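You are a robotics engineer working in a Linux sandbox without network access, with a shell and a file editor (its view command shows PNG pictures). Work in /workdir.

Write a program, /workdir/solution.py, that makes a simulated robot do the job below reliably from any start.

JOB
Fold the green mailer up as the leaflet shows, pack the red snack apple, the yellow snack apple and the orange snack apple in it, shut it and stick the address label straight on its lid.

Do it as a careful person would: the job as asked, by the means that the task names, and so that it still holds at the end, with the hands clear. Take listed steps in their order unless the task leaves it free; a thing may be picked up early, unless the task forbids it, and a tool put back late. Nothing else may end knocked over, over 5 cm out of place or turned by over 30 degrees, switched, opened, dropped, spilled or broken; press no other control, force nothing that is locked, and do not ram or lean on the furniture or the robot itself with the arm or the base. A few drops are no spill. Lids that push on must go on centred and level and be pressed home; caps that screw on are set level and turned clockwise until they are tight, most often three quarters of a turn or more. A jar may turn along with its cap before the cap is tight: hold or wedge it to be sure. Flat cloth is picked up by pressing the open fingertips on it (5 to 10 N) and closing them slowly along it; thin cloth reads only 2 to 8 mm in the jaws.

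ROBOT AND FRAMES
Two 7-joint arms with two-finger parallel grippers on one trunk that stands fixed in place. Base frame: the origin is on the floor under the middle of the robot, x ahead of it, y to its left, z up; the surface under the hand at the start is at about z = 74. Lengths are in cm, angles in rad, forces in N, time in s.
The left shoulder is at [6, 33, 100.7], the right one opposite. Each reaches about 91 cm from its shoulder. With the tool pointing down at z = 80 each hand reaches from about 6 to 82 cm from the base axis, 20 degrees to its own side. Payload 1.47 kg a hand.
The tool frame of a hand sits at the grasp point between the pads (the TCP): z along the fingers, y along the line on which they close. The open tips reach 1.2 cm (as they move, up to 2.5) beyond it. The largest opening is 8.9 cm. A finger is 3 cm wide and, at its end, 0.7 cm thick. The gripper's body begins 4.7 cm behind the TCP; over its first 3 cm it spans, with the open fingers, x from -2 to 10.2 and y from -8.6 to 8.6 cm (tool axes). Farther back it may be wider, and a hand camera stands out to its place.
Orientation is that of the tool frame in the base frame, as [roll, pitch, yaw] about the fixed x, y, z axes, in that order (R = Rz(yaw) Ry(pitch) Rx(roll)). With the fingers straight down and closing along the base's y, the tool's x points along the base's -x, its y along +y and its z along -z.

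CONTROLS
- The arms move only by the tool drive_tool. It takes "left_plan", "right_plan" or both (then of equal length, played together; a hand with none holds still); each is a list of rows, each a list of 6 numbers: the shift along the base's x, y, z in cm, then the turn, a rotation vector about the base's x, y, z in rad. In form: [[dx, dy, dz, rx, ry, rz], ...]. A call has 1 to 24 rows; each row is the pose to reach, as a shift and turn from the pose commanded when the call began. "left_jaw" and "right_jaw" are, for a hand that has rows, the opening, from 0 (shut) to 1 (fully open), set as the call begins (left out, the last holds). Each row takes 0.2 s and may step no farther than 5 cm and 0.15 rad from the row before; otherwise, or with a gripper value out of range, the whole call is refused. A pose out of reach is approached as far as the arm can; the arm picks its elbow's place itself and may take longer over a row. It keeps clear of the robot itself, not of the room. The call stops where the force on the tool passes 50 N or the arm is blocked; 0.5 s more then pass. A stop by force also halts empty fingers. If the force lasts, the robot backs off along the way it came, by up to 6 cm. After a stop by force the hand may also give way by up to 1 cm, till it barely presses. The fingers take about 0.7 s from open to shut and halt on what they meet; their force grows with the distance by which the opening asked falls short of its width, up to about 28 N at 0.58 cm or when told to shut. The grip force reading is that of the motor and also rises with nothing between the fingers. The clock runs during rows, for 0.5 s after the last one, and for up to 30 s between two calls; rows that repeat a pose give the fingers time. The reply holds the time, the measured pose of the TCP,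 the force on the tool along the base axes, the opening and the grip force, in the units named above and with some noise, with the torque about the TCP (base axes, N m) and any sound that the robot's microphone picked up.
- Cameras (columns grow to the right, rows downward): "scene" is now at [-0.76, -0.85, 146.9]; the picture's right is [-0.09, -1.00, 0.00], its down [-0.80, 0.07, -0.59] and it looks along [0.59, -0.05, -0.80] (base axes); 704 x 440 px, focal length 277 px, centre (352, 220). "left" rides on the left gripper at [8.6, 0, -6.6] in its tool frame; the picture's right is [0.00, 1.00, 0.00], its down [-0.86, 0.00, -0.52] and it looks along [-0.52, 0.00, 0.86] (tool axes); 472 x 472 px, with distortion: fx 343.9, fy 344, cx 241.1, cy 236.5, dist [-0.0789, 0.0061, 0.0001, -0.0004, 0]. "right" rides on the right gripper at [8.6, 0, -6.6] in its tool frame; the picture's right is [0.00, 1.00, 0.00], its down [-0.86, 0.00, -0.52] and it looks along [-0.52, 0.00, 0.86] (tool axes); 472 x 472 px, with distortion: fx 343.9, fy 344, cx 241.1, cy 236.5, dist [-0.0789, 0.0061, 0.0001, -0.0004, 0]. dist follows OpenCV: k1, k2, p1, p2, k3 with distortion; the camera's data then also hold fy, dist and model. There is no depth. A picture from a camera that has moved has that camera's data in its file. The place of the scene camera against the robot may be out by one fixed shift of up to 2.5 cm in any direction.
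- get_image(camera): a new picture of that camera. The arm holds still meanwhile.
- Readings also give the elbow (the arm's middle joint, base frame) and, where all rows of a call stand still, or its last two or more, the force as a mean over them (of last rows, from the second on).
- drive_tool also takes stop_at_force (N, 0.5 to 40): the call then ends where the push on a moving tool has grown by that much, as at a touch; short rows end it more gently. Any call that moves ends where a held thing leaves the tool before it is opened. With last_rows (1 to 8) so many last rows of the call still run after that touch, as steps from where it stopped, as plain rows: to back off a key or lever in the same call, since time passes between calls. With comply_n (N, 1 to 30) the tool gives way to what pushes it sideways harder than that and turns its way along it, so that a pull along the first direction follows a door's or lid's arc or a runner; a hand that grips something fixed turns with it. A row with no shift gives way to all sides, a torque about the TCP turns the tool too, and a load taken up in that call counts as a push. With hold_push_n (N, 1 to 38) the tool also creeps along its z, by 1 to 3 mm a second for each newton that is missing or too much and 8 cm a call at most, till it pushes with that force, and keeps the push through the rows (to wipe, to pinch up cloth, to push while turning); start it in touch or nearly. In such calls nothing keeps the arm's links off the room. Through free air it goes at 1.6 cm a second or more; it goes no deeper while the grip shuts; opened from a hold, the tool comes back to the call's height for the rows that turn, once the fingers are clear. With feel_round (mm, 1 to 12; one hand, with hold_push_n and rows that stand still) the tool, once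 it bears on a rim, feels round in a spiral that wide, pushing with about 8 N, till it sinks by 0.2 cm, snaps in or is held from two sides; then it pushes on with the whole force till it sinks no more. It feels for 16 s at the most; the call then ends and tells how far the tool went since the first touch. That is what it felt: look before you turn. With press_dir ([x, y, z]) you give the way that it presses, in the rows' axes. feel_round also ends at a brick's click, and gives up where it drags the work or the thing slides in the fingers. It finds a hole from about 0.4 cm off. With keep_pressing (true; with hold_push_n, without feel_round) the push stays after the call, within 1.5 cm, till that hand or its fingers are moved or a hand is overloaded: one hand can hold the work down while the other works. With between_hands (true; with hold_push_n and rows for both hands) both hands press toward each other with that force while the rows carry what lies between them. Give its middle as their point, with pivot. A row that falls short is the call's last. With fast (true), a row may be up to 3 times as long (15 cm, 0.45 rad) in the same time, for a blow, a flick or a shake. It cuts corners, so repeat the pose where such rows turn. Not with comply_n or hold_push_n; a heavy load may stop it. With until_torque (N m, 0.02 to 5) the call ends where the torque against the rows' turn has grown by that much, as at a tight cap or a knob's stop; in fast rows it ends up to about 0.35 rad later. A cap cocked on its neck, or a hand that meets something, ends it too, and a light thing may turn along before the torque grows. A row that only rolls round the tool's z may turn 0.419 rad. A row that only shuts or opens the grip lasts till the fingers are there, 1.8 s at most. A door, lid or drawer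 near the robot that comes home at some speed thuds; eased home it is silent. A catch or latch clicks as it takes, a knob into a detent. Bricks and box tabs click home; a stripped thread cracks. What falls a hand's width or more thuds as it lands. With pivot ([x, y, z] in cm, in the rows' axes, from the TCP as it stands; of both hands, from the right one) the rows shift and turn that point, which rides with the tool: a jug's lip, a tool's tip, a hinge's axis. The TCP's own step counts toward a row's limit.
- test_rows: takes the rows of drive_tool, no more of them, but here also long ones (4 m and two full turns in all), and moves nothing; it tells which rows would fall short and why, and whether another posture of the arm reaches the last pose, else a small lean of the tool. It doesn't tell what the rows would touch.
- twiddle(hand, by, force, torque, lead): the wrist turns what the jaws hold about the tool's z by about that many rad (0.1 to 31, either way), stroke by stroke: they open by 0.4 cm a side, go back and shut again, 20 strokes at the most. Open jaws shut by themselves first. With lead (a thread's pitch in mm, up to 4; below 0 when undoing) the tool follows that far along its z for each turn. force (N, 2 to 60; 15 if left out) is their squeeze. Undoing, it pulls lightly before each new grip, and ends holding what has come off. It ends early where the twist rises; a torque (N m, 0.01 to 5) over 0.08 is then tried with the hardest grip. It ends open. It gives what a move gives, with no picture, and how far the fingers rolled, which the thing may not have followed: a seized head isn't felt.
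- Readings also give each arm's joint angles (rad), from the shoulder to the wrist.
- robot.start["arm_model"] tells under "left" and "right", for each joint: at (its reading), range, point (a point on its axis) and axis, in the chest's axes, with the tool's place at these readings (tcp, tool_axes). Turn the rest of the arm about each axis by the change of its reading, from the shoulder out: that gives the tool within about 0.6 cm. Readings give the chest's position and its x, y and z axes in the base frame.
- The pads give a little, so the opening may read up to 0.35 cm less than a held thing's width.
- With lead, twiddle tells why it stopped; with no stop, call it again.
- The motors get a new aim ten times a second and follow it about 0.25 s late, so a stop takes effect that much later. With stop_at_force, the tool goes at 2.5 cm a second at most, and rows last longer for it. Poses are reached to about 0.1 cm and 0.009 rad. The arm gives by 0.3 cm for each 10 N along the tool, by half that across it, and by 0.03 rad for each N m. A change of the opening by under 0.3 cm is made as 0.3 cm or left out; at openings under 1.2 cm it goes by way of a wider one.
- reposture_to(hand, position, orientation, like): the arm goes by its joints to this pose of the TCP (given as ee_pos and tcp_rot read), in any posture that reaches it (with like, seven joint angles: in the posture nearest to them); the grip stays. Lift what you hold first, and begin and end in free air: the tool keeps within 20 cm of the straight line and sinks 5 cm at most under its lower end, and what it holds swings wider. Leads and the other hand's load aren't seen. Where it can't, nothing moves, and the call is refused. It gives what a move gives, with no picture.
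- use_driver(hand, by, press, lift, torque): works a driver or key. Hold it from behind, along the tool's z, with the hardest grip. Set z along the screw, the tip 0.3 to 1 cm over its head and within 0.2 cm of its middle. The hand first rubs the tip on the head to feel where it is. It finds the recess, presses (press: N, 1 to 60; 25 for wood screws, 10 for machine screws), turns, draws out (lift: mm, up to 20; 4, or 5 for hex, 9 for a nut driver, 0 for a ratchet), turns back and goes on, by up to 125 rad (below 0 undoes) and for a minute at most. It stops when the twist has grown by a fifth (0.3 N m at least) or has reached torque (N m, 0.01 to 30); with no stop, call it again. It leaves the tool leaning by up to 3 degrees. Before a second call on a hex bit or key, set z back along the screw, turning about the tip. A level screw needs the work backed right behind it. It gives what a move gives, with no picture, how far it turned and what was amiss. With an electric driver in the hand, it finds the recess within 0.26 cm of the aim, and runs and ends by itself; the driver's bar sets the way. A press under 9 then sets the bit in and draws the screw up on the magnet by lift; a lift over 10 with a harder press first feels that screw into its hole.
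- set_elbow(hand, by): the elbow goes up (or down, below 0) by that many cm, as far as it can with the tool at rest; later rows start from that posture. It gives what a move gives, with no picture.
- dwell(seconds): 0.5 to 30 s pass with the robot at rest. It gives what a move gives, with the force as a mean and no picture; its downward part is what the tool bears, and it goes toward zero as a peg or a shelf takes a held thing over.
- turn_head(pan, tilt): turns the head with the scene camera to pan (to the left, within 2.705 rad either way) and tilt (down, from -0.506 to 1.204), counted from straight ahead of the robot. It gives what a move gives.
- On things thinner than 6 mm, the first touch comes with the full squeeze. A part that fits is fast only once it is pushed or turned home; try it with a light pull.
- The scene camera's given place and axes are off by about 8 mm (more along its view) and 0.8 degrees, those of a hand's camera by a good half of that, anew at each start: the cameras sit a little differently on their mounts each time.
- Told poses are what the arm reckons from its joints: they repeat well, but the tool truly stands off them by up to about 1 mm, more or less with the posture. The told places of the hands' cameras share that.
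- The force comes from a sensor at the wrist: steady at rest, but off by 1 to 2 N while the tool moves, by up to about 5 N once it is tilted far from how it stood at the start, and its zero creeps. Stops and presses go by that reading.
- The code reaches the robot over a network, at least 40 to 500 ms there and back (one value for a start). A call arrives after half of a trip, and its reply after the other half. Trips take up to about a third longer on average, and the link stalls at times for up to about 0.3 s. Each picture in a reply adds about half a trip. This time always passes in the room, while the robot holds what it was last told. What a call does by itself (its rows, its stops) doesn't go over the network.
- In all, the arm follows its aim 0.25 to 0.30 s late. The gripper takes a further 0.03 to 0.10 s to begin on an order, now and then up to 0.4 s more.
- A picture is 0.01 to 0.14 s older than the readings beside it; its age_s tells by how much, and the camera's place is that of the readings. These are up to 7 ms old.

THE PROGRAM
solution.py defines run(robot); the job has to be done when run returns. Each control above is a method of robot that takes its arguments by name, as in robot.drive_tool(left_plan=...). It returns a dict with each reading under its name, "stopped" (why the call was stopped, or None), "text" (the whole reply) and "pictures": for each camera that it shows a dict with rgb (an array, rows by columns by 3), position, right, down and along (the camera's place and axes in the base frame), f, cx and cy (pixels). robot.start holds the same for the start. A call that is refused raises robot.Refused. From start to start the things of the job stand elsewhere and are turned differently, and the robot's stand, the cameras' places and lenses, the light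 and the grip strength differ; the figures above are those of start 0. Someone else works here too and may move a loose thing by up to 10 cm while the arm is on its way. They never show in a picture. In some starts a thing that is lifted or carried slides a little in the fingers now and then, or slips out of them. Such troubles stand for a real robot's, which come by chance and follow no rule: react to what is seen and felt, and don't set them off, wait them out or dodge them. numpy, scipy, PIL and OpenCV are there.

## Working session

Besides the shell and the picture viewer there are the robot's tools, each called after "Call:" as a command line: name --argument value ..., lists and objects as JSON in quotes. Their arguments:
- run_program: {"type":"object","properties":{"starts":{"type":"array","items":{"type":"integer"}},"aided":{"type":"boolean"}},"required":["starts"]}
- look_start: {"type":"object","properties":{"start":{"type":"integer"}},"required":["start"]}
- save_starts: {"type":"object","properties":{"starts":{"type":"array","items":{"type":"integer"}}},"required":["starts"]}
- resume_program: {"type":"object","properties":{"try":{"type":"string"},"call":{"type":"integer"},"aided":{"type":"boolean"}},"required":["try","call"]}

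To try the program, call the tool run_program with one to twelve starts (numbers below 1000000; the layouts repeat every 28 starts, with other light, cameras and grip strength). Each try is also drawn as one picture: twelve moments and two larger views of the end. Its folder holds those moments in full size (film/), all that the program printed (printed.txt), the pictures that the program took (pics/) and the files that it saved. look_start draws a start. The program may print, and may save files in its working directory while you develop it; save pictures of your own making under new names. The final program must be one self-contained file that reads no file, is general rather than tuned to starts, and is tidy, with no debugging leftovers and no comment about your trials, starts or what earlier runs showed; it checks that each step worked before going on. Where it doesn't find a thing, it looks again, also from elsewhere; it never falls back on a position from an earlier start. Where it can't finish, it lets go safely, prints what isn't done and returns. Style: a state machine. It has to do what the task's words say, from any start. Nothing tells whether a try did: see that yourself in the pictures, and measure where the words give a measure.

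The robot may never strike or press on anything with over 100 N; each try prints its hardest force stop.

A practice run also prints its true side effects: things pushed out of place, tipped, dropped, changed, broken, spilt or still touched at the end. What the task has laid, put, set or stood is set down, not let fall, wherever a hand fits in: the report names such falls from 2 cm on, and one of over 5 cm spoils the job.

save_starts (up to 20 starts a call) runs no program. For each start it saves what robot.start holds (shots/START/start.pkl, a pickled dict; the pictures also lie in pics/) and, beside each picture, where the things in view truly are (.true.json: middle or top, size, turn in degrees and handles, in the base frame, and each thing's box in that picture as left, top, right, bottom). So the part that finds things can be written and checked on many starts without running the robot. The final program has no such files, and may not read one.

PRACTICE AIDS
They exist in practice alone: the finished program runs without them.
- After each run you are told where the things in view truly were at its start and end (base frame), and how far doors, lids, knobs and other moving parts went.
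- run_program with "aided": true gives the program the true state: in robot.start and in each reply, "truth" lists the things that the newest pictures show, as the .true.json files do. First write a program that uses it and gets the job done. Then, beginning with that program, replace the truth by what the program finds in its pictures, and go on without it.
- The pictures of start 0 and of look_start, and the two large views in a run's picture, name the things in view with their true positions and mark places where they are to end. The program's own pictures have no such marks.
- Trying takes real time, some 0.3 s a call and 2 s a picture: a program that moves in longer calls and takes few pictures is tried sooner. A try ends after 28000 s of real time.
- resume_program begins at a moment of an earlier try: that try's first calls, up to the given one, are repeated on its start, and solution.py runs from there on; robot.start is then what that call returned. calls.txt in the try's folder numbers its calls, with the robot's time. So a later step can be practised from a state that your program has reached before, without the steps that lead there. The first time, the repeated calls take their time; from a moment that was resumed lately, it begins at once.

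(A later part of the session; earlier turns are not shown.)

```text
truly, parts that move: green mailer left front ear turns from 90 (shut) to 0 (open) degrees: -0 at the start, -78.6 to 171.7 on the way, 89.5 at the end; green mailer left outer wall turns from 90 (shut) to 0 (open) degrees: -0 at the start, -0 to 90.4 on the way, 89.6 at the end; green mailer left wall top turns from 90 (shut) to 0 (open) degrees: 0 at the start, 0 to 99.1 on the way, 84.9 at the end; green mailer front wall turns from 90 (shut) to 0 (open) degrees: 0 at the start, -4 to 161.6 on the way, 89.4 at the end; green mailer left inner wall turns from 90 (shut) to 0 (open) degrees: 0 at the start, 0 to 108.4 on the way, 94.4 at the end; green mailer left back ear turns from 90 (shut) to 0 (open) degrees: 0 at the start, 0 to 172 on the way, 89.5 at the end; green mailer back wall turns from 90 (shut) to 0 (open) degrees: -0 at the start, -0.7 to 121.9 on the way, 90.8 at the end; green mailer right inner wall turns from 90 (shut) to 0 (open) degrees: 0 at the start, 0 to 109 on the way, 89.2 at the end
The mailer is folded, packed, shut and labelled.

start 183: the program ran to its end; ended at 1418 s after 742 calls; force stops 0; side effects: none; picture: runs/067_start183/film.png
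truly, at the start (base frame, cm): green mailer middle [57.3, 5.6, 74.1], turned -107.0 degrees; snack apple middle [54.0, -25.6, 76.5], turned -129.0 degrees; green mailer inside top [57.6, 5.5, 74.3], turned -107.0 degrees; snack apple middle [74.8, -24.6, 76.6], turned -130.0 degrees; snack apple middle [82.1, -15.6, 76.6], turned -87.0 degrees; address label middle [59.8, 41.7, 81.5], turned -102.0 degrees; green mailer right inner wall middle [51.0, -14.7, 74.1], turned to 0.0 degrees (shut 90.0, open 0.0); green mailer left front ear middle [52.2, 20.4, 74.1], turned to -0.0 degrees (shut 90.0, open 0.0); green mailer right wall top middle [52.1, -11.2, 74.1], turned to 0.0 degrees (shut 90.0, open 0.0); green mailer right outer wall middle [53.2, -7.6, 74.1], turned to -0.0 degrees (shut 90.0, open 0.0); green mailer left outer wall middle [61.3, 18.8, 74.1], turned to -0.0 degrees (shut 90.0, open 0.0); green mailer left wall top middle [62.4, 22.4, 74.1], turned to 0.0 degrees (shut 90.0, open 0.0); green mailer front wall middle [48.3, 8.4, 74.1], turned to 0.0 degrees (shut 90.0, open 0.0); green mailer left inner wall middle [63.5, 26.0, 74.1], turned to 0.0 degrees (shut 90.0, open 0.0); green mailer right back ear middle [62.3, -9.2, 74.1], turned to 0.0 degrees (shut 90.0, open 0.0); green mailer right front ear middle [44.7, -3.7, 74.1], turned to -0.0 degrees (shut 90.0, open 0.0)
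truly, at the end (base frame, cm): green mailer middle [48.7, -5.5, 74.1], turned -103.0 degrees; snack apple middle [51.8, -1.4, 76.8], turned -33.0 degrees; snack apple middle [49.4, -9.3, 76.9], turned -149.0 degrees; snack apple middle [46.5, -3.1, 76.7], turned -48.0 degrees; address label middle [59.8, 41.7, 81.5], turned -102.0 degrees; green mailer right wall top middle [46.4, -15.3, 81.1], turned to 86.6 degrees (shut 90.0, open 0.0); green mailer right outer wall middle [46.3, -15.6, 77.6], turned to 89.6 degrees (shut 90.0, open 0.0); green mailer right lid wing middle [46.7, -14.4, 78.2], turned to 93.2 degrees (shut 90.0, open 0.0); green mailer right inner wall middle [46.4, -14.9, 77.7], turned to 92.8 degrees (shut 90.0, open 0.0)
truly, parts that move: green mailer right inner wall turns from 90 (shut) to 0 (open) degrees: 0 at the start, 0 to 108.9 on the way, 92.8 at the end; green mailer left front ear turns from 90 (shut) to 0 (open) degrees: -0 at the start, -78.8 to 172 on the way, 89.5 at the end; green mailer right wall top turns from 90 (shut) to 0 (open) degrees: 0 at the start, 0 to 99.5 on the way, 86.6 at the end; green mailer right outer wall turns from 90 (shut) to 0 (open) degrees: -0 at the start, -0 to 90.4 on the way, 89.6 at the end; green mailer left outer wall turns from 90 (shut) to 0 (open) degrees: -0 at the start, -0 to 90.4 on the way, 89.6 at the end; green mailer left wall top turns from 90 (shut) to 0 (open) degrees: 0 at the start, 0 to 98.9 on the way, 86.6 at the end; green mailer front wall turns from 90 (shut) to 0 (open) degrees: 0 at the start, -3.9 to 161.7 on the way, 89.4 at the end; green mailer left inner wall turns from 90 (shut) to 0 (open) degrees: 0 at the start, 0 to 107.9 on the way, 92.8 at the end
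slide: the blank did not follow the fingers
shut: the lid panel stands at 56 degrees
shut: the lid panel stands at 56 degrees
shut: the lid panel stands at 57 degrees
shut: the lid panel stands at 58 degrees
shut: the lid panel stands at 57 degrees
shut: the lid panel stands at 57 degrees
shut: the lid panel stands at 57 degrees
shut: the lid panel stands at 57 degrees
Not done: shut, peel, stick, smooth

start 188: the program ran to its end; ended at 1003 s after 576 calls; force stops 0; side effects: none; picture: runs/067_start188/film.png
truly, at the start (base frame, cm): green mailer middle [46.2, 8.8, 74.1], turned -101.0 degrees; snack apple middle [36.9, -24.1, 76.5], turned -61.0 degrees; green mailer inside top [46.6, 8.7, 74.3], turned -101.0 degrees; snack apple middle [50.2, -34.6, 76.6], turned 168.0 degrees; snack apple middle [60.2, -22.2, 76.6], turned -29.0 degrees; address label middle [37.2, 41.2, 81.5], turned -70.0 degrees; green mailer left outer wall middle [48.8, 22.3, 74.1], turned to -0.0 degrees (shut 90.0, open 0.0); green mailer left wall top middle [49.5, 26.0, 74.1], turned to 0.0 degrees (shut 90.0, open 0.0); green mailer left inner wall middle [50.2, 29.7, 74.1], turned to 0.0 degrees (shut 90.0, open 0.0); green mailer left back ear middle [57.6, 19.4, 74.1], turned to 0.0 degrees (shut 90.0, open 0.0); green mailer left front ear middle [39.6, 22.9, 74.1], turned to -0.0 degrees (shut 90.0, open 0.0); green mailer right inner wall middle [42.2, -12.1, 74.1], turned to 0.0 degrees (shut 90.0, open 0.0); green mailer back wall middle [55.4, 7.0, 74.1], turned to -0.0 degrees (shut 90.0, open 0.0); green mailer front wall middle [37.0, 10.5, 74.1], turned to 0.0 degrees (shut 90.0, open 0.0); green mailer right wall top middle [42.9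, -8.5, 74.1], turned to 0.0 degrees (shut 90.0, open 0.0); green mailer right outer wall middle [43.6, -4.8, 74.1], turned to -0.0 degrees (shut 90.0, open 0.0)
truly, at the end (base frame, cm): address label middle [48.6, -9.4, 81.0], turned -102.0 degrees; label feeder middle [40.4, 42.2, 77.7], turned -70.0 degrees; green mailer right wall top middle [46.7, -17.4, 81.1], turned to 87.5 degrees (shut 90.0, open 0.0); green mailer right outer wall middle [46.7, -17.7, 77.6], turned to 89.6 degrees (shut 90.0, open 0.0); green mailer right front ear middle [43.5, -16.7, 77.5], turned to 89.5 degrees (shut 90.0, open 0.0); green mailer right lid wing middle [47.1, -16.6, 78.2], turned to 91.5 degrees (shut 90.0, open 0.0); green mailer right inner wall middle [46.8, -17.0, 77.7], turned to 91.9 degrees (shut 90.0, open 0.0)
truly, parts that move: green mailer left outer wall turns from 90 (shut) to 0 (open) degrees: -0 at the start, -0 to 90.4 on the way, 89.6 at the end; green mailer left wall top turns from 90 (shut) to 0 (open) degrees: 0 at the start, -0.1 to 99.5 on the way, 84 at the end; green mailer left inner wall turns from 90 (shut) to 0 (open) degrees: 0 at the start, 0 to 108.2 on the way, 95.3 at the end; green mailer left back ear turns from 90 (shut) to 0 (open) degrees: 0 at the start, 0 to 172 on the way, 89.5 at the end; green mailer left front ear turns from 90 (shut) to 0 (open) degrees: -0 at the start, -39.8 to 172 on the way, 89.5 at the end; green mailer right inner wall turns from 90 (shut) to 0 (open) degrees: 0 at the start, 0 to 107.5 on the way, 91.9 at the end; green mailer back wall turns from 90 (shut) to 0 (open) degrees: -0 at the start, -0.8 to 121.9 on the way, 90.8 at the end; green mailer front wall turns from 90 (shut) to 0 (open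) degrees: 0 at the start, -4.2 to 161.6 on the way, 89.4 at the end
The mailer is folded, packed, shut and labelled.

start 181: the program ran to its end; ended at 926 s after 561 calls; force stops 0; side effects: none; picture: runs/067_start181/film.png
truly, at the start (base frame, cm): green mailer middle [51.3, -2.9, 74.1], turned -68.0 degrees; snack apple middle [42.5, -24.5, 76.5], turned 174.0 degrees; green mailer inside top [51.7, -2.8, 74.3], turned -68.0 degrees; snack apple middle [71.4, -30.2, 76.6], turned 171.0 degrees; snack apple middle [72.8, -17.0, 76.6], turned -82.0 degrees; address label middle [56.7, 40.0, 81.5], turned -63.0 degrees; green mailer left inner wall middle [43.4, 16.9, 74.1], turned to 0.0 degrees (shut 90.0, open 0.0); green mailer left wall top middle [44.8, 13.4, 74.1], turned to 0.0 degrees (shut 90.0, open 0.0); green mailer left outer wall middle [46.2, 9.9, 74.1], turned to -0.0 degrees (shut 90.0, open 0.0); green mailer left front ear middle [38.0, 5.4, 74.1], turned to -0.0 degrees (shut 90.0, open 0.0); green mailer left back ear middle [55.2, 12.3, 74.1], turned to 0.0 degrees (shut 90.0, open 0.0); green mailer left lid wing middle [64.2, 14.9, 74.1], turned to 0.0 degrees (shut 90.0, open 0.0); green mailer front wall middle [42.6, -6.4, 74.1], turned to 0.0 degrees (shut 90.0, open 0.0); green mailer back wall middle [60.0, 0.6, 74.1], turned to -0.0 degrees (shut 90.0, open 0.0); green mailer right front ear middle [47.4, -18.1, 74.1], turned to -0.0 degrees (shut 90.0, open 0.0); label feeder middle [59.6, 41.5, 77.7], turned -63.0 degrees
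truly, at the end (base frame, cm): address label middle [48.2, -9.8, 81.0], turned -99.0 degrees; green mailer right wall top middle [46.6, -17.8, 81.0], turned to 91.5 degrees (shut 90.0, open 0.0); green mailer right outer wall middle [46.5, -18.1, 77.6], turned to 89.6 degrees (shut 90.0, open 0.0); green mailer right lid wing middle [46.9, -16.9, 78.2], turned to 92.7 degrees (shut 90.0, open 0.0); green mailer right inner wall middle [46.7, -17.4, 77.6], turned to 87.9 degrees (shut 90.0, open 0.0); label feeder middle [59.6, 41.4, 77.7], turned -63.0 degrees
truly, parts that move: green mailer left inner wall turns from 90 (shut) to 0 (open) degrees: 0 at the start, 0 to 109 on the way, 90.9 at the end; green mailer left wall top turns from 90 (shut) to 0 (open) degrees: 0 at the start, 0 to 99.2 on the way, 88.5 at the end; green mailer left outer wall turns from 90 (shut) to 0 (open) degrees: -0 at the start, -0 to 90.4 on the way, 89.6 at the end; green mailer left front ear turns from 90 (shut) to 0 (open) degrees: -0 at the start, -78.8 to 172 on the way, 89.5 at the end; green mailer left back ear turns from 90 (shut) to 0 (open) degrees: 0 at the start, 0 to 172 on the way, 89.5 at the end; green mailer left lid wing turns from 90 (shut) to 0 (open) degrees: 0 at the start, -2.1 to 172 on the way, 91.8 at the end; green mailer front wall turns from 90 (shut) to 0 (open) degrees: 0 at the start, -3.8 to 161.7 on the way, 89.4 at the end; green mailer back wall turns from 90 (shut) to 0 (open) degrees: -0 at the start, -0.6 to 121.8 on the way, 90.8 at the end
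The mailer is folded, packed, shut and labelled.

start 186: the program ran to its end; ended at 1515 s after 799 calls; force stops 3, the hardest at 50 N; side effects: none; picture: runs/067_start186/film.png
truly, at the start (base frame, cm): green mailer middle [70.0, -12.4, 74.1], turned 82.0 degrees; snack apple middle [37.7, -45.4, 76.5], turned 63.0 degrees; green mailer inside top [69.6, -12.4, 74.3], turned 82.0 degrees; snack apple middle [54.8, -51.9, 76.6], turned -42.0 degrees; snack apple middle [52.5, -40.2, 76.6], turned 176.0 degrees; address label middle [41.8, 11.5, 81.5], turned -102.0 degrees; label feeder middle [45.0, 10.8, 77.7], turned -102.0 degrees; green mailer right lid wing middle [53.3, 1.9, 74.1], turned to 0.0 degrees (shut 90.0, open 0.0); green mailer tuck flap middle [42.9, -8.5, 74.1], turned to -0.0 degrees (shut 90.0, open 0.0); green mailer lid middle [51.7, -9.8, 74.1], turned to -0.0 degrees (shut 90.0, open 0.0); green mailer right back ear middle [62.7, 1.4, 74.1], turned to 0.0 degrees (shut 90.0, open 0.0); green mailer back wall middle [60.8, -11.1, 74.1], turned to -0.0 degrees (shut 90.0, open 0.0); green mailer left lid wing middle [50.0, -21.4, 74.1], turned to 0.0 degrees (shut 90.0, open 0.0); green mailer right outer wall middle [72.0, 1.2, 74.1], turned to -0.0 degrees (shut 90.0, open 0.0); green mailer left back ear middle [59.1, -23.6, 74.1], turned to 0.0 degrees (shut 90.0, open 0.0); green mailer right wall top middle [72.5, 5.0, 74.1], turned to 0.0 degrees (shut 90.0, open 0.0)
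truly, at the end (base frame, cm): address label middle [44.6, -19.4, 81.0], turned -100.0 degrees; green mailer right wall top middle [43.2, -27.5, 81.1], turned to 88.1 degrees (shut 90.0, open 0.0); green mailer right lid wing middle [43.5, -26.6, 78.2], turned to 92.6 degrees (shut 90.0, open 0.0); green mailer right outer wall middle [43.2, -27.9, 77.6], turned to 89.6 degrees (shut 90.0, open 0.0); green mailer right inner wall middle [43.3, -27.2, 77.7], turned to 91.3 degrees (shut 90.0, open 0.0); green mailer lid middle [45.0, -17.7, 80.8], turned to 91.5 degrees (shut 90.0, open 0.0); green mailer front wall middle [39.1, -16.7, 77.6], turned to 89.4 degrees (shut 90.0, open 0.0); green mailer tuck flap middle [39.4, -16.7, 77.5], turned to 88.1 degrees (shut 90.0, open 0.0); green mailer back wall middle [50.7, -18.7, 77.6], turned to 90.8 degrees (shut 90.0, open 0.0)
truly, parts that move: green mailer right lid wing turns from 90 (shut) to 0 (open) degrees: 0 at the start, -2.9 to 172 on the way, 92.6 at the end; green mailer tuck flap turns from 90 (shut) to 0 (open) degrees: -0 at the start, -0 to 110.8 on the way, 88.1 at the end; green mailer lid turns from 90 (shut) to 0 (open) degrees: -0 at the start, -1.6 to 91.5 on the way, 91.5 at the end; green mailer right back ear turns from 90 (shut) to 0 (open) degrees: 0 at the start, -0.1 to 172 on the way, 89.5 at the end; green mailer back wall turns from 90 (shut) to 0 (open) degrees: -0 at the start, -0.8 to 121.3 on the way, 90.8 at the end; green mailer left lid wing turns from 90 (shut) to 0 (open) degrees: 0 at the start, -1 to 172 on the way, 92.9 at the end; green mailer right outer wall turns from 90 (shut) to 0 (open) degrees: -0 at the start, -0.4 to 90.4 on the way, 89.6 at the end; green mailer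 left back ear turns from 90 (shut) to 0 (open) degrees: 0 at the start, 0 to 172 on the way, 89.5 at the end
survey: there is no room for the left ears
survey: there is no room for the left ears
survey: there is no room for the left ears
survey: there is no room for the left ears
survey: there is no room for the left ears
slide: stopped in row 5 (right hand): the force on the tool passed its limit at 50 N (the readings are from after the stop); the commanded pose is now the measured one
slide: stopped in row 8 (right hand): the force on the tool passed its limit at 50 N (the readings are from after the stop); the commanded pose is now the measured one
slide: stopped in row 7 (right hand): the force on the tool passed its limit at 50 N (the readings are from after the stop); the commanded pose is now the measured one
The mailer is folded, packed, shut and labelled.

start 169: the program ran to its end; ended at 1036 s after 572 calls; force stops 1, the hardest at 50 N; side effects: none; picture: runs/067_start169/film.png
truly, at the start (base frame, cm): green mailer middle [55.0, -10.7, 74.1], turned -100.0 degrees; snack apple middle [42.9, -32.6, 76.5], turned 164.0 degrees; green mailer inside top [55.4, -10.8, 74.3], turned -100.0 degrees; snack apple middle [57.2, -40.8, 76.6], turned 25.0 degrees; snack apple middle [78.2, -30.3, 76.6], turned 38.0 degrees; address label middle [62.0, 31.3, 81.5], turned -116.0 degrees; green mailer right inner wall middle [51.2, -31.7, 74.1], turned to 0.0 degrees (shut 90.0, open 0.0); green mailer right wall top middle [51.9, -28.0, 74.1], turned to 0.0 degrees (shut 90.0, open 0.0); green mailer right outer wall middle [52.5, -24.3, 74.1], turned to -0.0 degrees (shut 90.0, open 0.0); green mailer right front ear middle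 [43.7, -21.5, 74.1], turned to -0.0 degrees (shut 90.0, open 0.0); green mailer left front ear middle [48.2, 3.4, 74.1], turned to -0.0 degrees (shut 90.0, open 0.0); green mailer left inner wall middle [58.8, 10.3, 74.1], turned to 0.0 degrees (shut 90.0, open 0.0); green mailer left wall top middle [58.1, 6.6, 74.1], turned to 0.0 degrees (shut 90.0, open 0.0); green mailer left outer wall middle [57.5, 2.9, 74.1], turned to -0.0 degrees (shut 90.0, open 0.0); green mailer right back ear middle [61.8, -24.8, 74.1], turned to 0.0 degrees (shut 90.0, open 0.0); green mailer front wall middle [45.8, -9.0, 74.1], turned to 0.0 degrees (shut 90.0, open 0.0)
truly, at the end (base frame, cm): address label middle [48.7, -9.6, 81.0], turned -100.0 degrees; green mailer right wall top middle [47.1, -17.5, 81.1], turned to 88.9 degrees (shut 90.0, open 0.0); green mailer right outer wall middle [47.0, -17.9, 77.6], turned to 89.6 degrees (shut 90.0, open 0.0); green mailer right lid wing middle [47.4, -16.7, 78.2], turned to 92.1 degrees (shut 90.0, open 0.0); green mailer right inner wall middle [47.1, -17.1, 77.7], turned to 90.5 degrees (shut 90.0, open 0.0)
truly, parts that move: green mailer right inner wall turns from 90 (shut) to 0 (open) degrees: 0 at the start, -0.1 to 109.5 on the way, 90.5 at the end; green mailer right wall top turns from 90 (shut) to 0 (open) degrees: 0 at the start, -0.1 to 99.7 on the way, 88.9 at the end; green mailer right outer wall turns from 90 (shut) to 0 (open) degrees: -0 at the start, -0 to 90.4 on the way, 89.6 at the end; green mailer right front ear turns from 90 (shut) to 0 (open) degrees: -0 at the start, -78.9 to 172 on the way, 89.5 at the end; green mailer left front ear turns from 90 (shut) to 0 (open) degrees: -0 at the start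, -78.9 to 172 on the way, 89.5 at the end; green mailer left inner wall turns from 90 (shut) to 0 (open) degrees: 0 at the start, -0.1 to 109.2 on the way, 90.8 at the end; green mailer left wall top turns from 90 (shut) to 0 (open) degrees: 0 at the start, -0.1 to 99.3 on the way, 88.6 at the end; green mailer left outer wall turns from 90 (shut) to 0 (open) degrees: -0 at the start, -0 to 90.4 on the way, 89.6 at the end
front wall: stopped in row 5 (right hand): the force on the tool passed its limit at 50 N (the readings are from after the stop); the commanded pose is now the measured one
The mailer is folded, packed, shut and labelled.

start 190: the program ran to its end; ended at 1221 s after 573 calls; force stops 0; side effects: none; picture: runs/067_start190/film.png
truly, at the start (base frame, cm): green mailer middle [40.6, 1.0, 74.1], turned -107.0 degrees; snack apple middle [41.6, -29.5, 76.5], turned -11.0 degrees; green mailer inside top [41.0, 0.8, 74.3], turned -107.0 degrees; snack apple middle [44.9, -41.6, 76.6], turned 139.0 degrees; snack apple middle [63.9, -26.2, 76.6], turned -154.0 degrees; address label middle [39.4, 36.9, 81.5], turned -106.0 degrees; green mailer left outer wall middle [44.6, 14.1, 74.1], turned to -0.0 degrees (shut 90.0, open 0.0); green mailer left back ear middle [53.1, 10.3, 74.1], turned to 0.0 degrees (shut 90.0, open 0.0); green mailer back wall middle [49.5, -1.8, 74.1], turned to -0.0 degrees (shut 90.0, open 0.0); green mailer left wall top middle [45.7, 17.8, 74.1], turned to 0.0 degrees (shut 90.0, open 0.0); green mailer left front ear middle [35.5, 15.7, 74.1], turned to -0.0 degrees (shut 90.0, open 0.0); green mailer left inner wall middle [46.8, 21.3, 74.1], turned to 0.0 degrees (shut 90.0, open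 0.0); green mailer front wall middle [31.7, 3.7, 74.1], turned to 0.0 degrees (shut 90.0, open 0.0); green mailer left lid wing middle [61.8, 6.8, 74.1], turned to 0.0 degrees (shut 90.0, open 0.0); green mailer lid middle [58.3, -4.5, 74.1], turned to -0.0 degrees (shut 90.0, open 0.0); green mailer right back ear middle [45.7, -13.8, 74.1], turned to 0.0 degrees (shut 90.0, open 0.0)
truly, at the end (base frame, cm): address label middle [48.1, -9.6, 81.0], turned -101.0 degrees; label feeder middle [42.6, 36.0, 77.7], turned -105.0 degrees; green mailer right wall top middle [46.3, -17.7, 81.1], turned to 89.5 degrees (shut 90.0, open 0.0); green mailer right outer wall middle [46.3, -18.0, 77.6], turned to 89.6 degrees (shut 90.0, open 0.0); green mailer right lid wing middle [46.7, -16.7, 78.3], turned to 94.2 degrees (shut 90.0, open 0.0); green mailer right inner wall middle [46.4, -17.3, 77.7], turned to 89.9 degrees (shut 90.0, open 0.0)
truly, parts that move: green mailer left outer wall turns from 90 (shut) to 0 (open) degrees: -0 at the start, -0 to 90.5 on the way, 89.6 at the end; green mailer left back ear turns from 90 (shut) to 0 (open) degrees: 0 at the start, 0 to 172 on the way, 89.5 at the end; green mailer back wall turns from 90 (shut) to 0 (open) degrees: -0 at the start, -0.7 to 121.6 on the way, 90.8 at the end; green mailer left wall top turns from 90 (shut) to 0 (open) degrees: 0 at the start, 0 to 99.4 on the way, 86 at the end; green mailer left front ear turns from 90 (shut) to 0 (open) degrees: -0 at the start, -78.9 to 172 on the way, 89.5 at the end; green mailer left inner wall turns from 90 (shut) to 0 (open) degrees: 0 at the start, 0 to 109 on the way, 93.3 at the end; green mailer front wall turns from 90 (shut) to 0 (open) degrees: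 0 at the start, -3.9 to 161.9 on the way, 89.4 at the end; green mailer left lid wing turns from 90 (shut) to 0 (open) degrees: 0 at the start, -2 to 172 on the way, 94.7 at the end
The mailer is folded, packed, shut and labelled.

start 191: the program ran to its end; ended at 1184 s after 598 calls; force stops 1, the hardest at 50 N; side effects: none; picture: runs/067_start191/film.png
truly, at the start (base frame, cm): green mailer middle [51.6, 2.5, 74.1], turned -115.0 degrees; snack apple middle [39.2, -26.7, 76.5], turned 68.0 degrees; green mailer inside top [51.9, 2.3, 74.3], turned -115.0 degrees; snack apple middle [66.5, -38.1, 76.6], turned -177.0 degrees; snack apple middle [49.9, -41.9, 76.6], turned 176.0 degrees; address label middle [61.7, 35.0, 81.5], turned -88.0 degrees; green mailer front wall middle [43.1, 6.4, 74.1], turned to 0.0 degrees (shut 90.0, open 0.0); green mailer left front ear middle [48.5, 17.8, 74.1], turned to -0.0 degrees (shut 90.0, open 0.0); green mailer right front ear middle [37.9, -5.1, 74.1], turned to -0.0 degrees (shut 90.0, open 0.0); green mailer left outer wall middle [57.4, 15.0, 74.1], turned to -0.0 degrees (shut 90.0, open 0.0); green mailer back wall middle [60.1, -1.4, 74.1], turned to -0.0 degrees (shut 90.0, open 0.0); green mailer right outer wall middle [45.8, -10.1, 74.1], turned to -0.0 degrees (shut 90.0, open 0.0); green mailer left wall top middle [58.9, 18.4, 74.1], turned to 0.0 degrees (shut 90.0, open 0.0); green mailer left back ear middle [65.2, 10.1, 74.1], turned to 0.0 degrees (shut 90.0, open 0.0); green mailer right wall top middle [44.2, -13.5, 74.1], turned to 0.0 degrees (shut 90.0, open 0.0); green mailer right back ear middle [54.7, -12.9, 74.1], turned to 0.0 degrees (shut 90.0,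 open 0.0)
truly, at the end (base frame, cm): address label middle [49.0, -9.5, 81.0], turned -101.0 degrees; green mailer right wall top middle [47.4, -17.6, 81.1], turned to 89.1 degrees (shut 90.0, open 0.0); green mailer right outer wall middle [47.3, -17.9, 77.6], turned to 89.6 degrees (shut 90.0, open 0.0); green mailer right lid wing middle [47.7, -16.7, 78.2], turned to 93.7 degrees (shut 90.0, open 0.0); green mailer right inner wall middle [47.5, -17.2, 77.7], turned to 90.3 degrees (shut 90.0, open 0.0)
truly, parts that move: green mailer front wall turns from 90 (shut) to 0 (open) degrees: 0 at the start, -4.1 to 161.6 on the way, 89.4 at the end; green mailer left front ear turns from 90 (shut) to 0 (open) degrees: -0 at the start, -78.6 to 171.7 on the way, 89.5 at the end; green mailer right front ear turns from 90 (shut) to 0 (open) degrees: -0 at the start, -78.6 to 172 on the way, 89.5 at the end; green mailer left outer wall turns from 90 (shut) to 0 (open) degrees: -0 at the start, -0 to 90.4 on the way, 89.6 at the end; green mailer back wall turns from 90 (shut) to 0 (open) degrees: -0 at the start, -0.8 to 121.5 on the way, 90.8 at the end; green mailer right outer wall turns from 90 (shut) to 0 (open) degrees: -0 at the start, -0 to 90.4 on the way, 89.6 at the end; green mailer left wall top turns from 90 (shut) to 0 (open) degrees: 0 at the start, -0.2 to 99.4 on the way, 88.5 at the end; green mailer left back ear turns from 90 (shut) to 0 (open) degrees: 0 at the start, 0 to 172 on the way, 89.5 at the end
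front wall: stopped in row 6 (right hand): the force on the tool passed its limit at 50 N (the readings are from after the stop); the commanded pose is now the measured one
The mailer is folded, packed, shut and labelled.

start 180: the program ran to its end; ended at 959 s after 562 calls; force stops 0; side effects: none; picture: runs/067_start180/film.png
truly, at the start (base frame, cm): green mailer middle [56.6, -8.4, 74.1], turned -105.0 degrees; snack apple middle [46.2, -42.4, 76.5], turned 24.0 degrees; green mailer inside top [57.0, -8.5, 74.3], turned -105.0 degrees; snack apple middle [63.0, -45.3, 76.6], turned 156.0 degrees; snack apple middle [37.6, -35.2, 76.6], turned -30.0 degrees; address label middle [65.1, 24.4, 81.5], turned -65.0 degrees; green mailer left front ear middle [50.9, 6.2, 74.1], turned to -0.0 degrees (shut 90.0, open 0.0); green mailer front wall middle [47.6, -6.0, 74.1], turned to 0.0 degrees (shut 90.0, open 0.0); green mailer left outer wall middle [60.1, 5.0, 74.1], turned to -0.0 degrees (shut 90.0, open 0.0); green mailer left wall top middle [61.1, 8.6, 74.1], turned to 0.0 degrees (shut 90.0, open 0.0); green mailer left inner wall middle [62.0, 12.2, 74.1], turned to 0.0 degrees (shut 90.0, open 0.0); green mailer right inner wall middle [51.1, -29.0, 74.1], turned to 0.0 degrees (shut 90.0, open 0.0); green mailer left back ear middle [68.7, 1.5, 74.1], turned to 0.0 degrees (shut 90.0, open 0.0); green mailer right wall top middle [52.1, -25.4, 74.1], turned to 0.0 degrees (shut 90.0, open 0.0); green mailer back wall middle [65.6, -10.8, 74.1], turned to -0.0 degrees (shut 90.0, open 0.0); green mailer right front ear middle [44.4, -18.2, 74.1], turned to -0.0 degrees (shut 90.0, open 0.0)
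truly, at the end (base frame, cm): address label middle [47.6, -9.8, 81.0], turned -100.0 degrees; green mailer right wall top middle [45.9, -18.0, 81.1], turned to 86.1 degrees (shut 90.0, open 0.0); green mailer right outer wall middle [45.9, -18.3, 77.6], turned to 89.6 degrees (shut 90.0, open 0.0); green mailer right lid wing middle [46.3, -16.9, 78.3], turned to 95.9 degrees (shut 90.0, open 0.0); green mailer right inner wall middle [46.0, -17.6, 77.7], turned to 93.3 degrees (shut 90.0, open 0.0)
truly, parts that move: green mailer left front ear turns from 90 (shut) to 0 (open) degrees: -0 at the start, -78.5 to 172 on the way, 89.5 at the end; green mailer front wall turns from 90 (shut) to 0 (open) degrees: 0 at the start, -4.2 to 161.6 on the way, 89.4 at the end; green mailer left outer wall turns from 90 (shut) to 0 (open) degrees: -0 at the start, -0 to 90.4 on the way, 89.6 at the end; green mailer left wall top turns from 90 (shut) to 0 (open) degrees: 0 at the start, 0 to 98.4 on the way, 87.3 at the end; green mailer left inner wall turns from 90 (shut) to 0 (open) degrees: 0 at the start, 0 to 109.1 on the way, 92.1 at the end; green mailer right inner wall turns from 90 (shut) to 0 (open) degrees: 0 at the start, 0 to 109.7 on the way, 93.3 at the end; green mailer left back ear turns from 90 (shut) to 0 (open) degrees: 0 at the start, 0 to 172 on the way, 89.5 at the end; green mailer right wall top turns from 90 (shut) to 0 (open) degrees: 0 at the start, 0 to 99.6 on the way, 86.1 at the end
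The mailer is folded, packed, shut and labelled.
```

```bash
cd /workdir; ls; wc -l src/*
```

```text
__pycache__
dev
pics
runs
shots
solution.py
solution_ctx13a.py.bak
src
src_ctx10a
src_ctx11a
src_ctx11b
src_ctx12a
src_ctx13a
src_ctx14a
src_ctx5
src_ctx6
src_ctx8
src_ctx9a
start0
   433 src/a_core.py
   452 src/b_sight.py
   541 src/c_moves.py
   381 src/d_plan.py
   609 src/e_job.py
  2416 total
```

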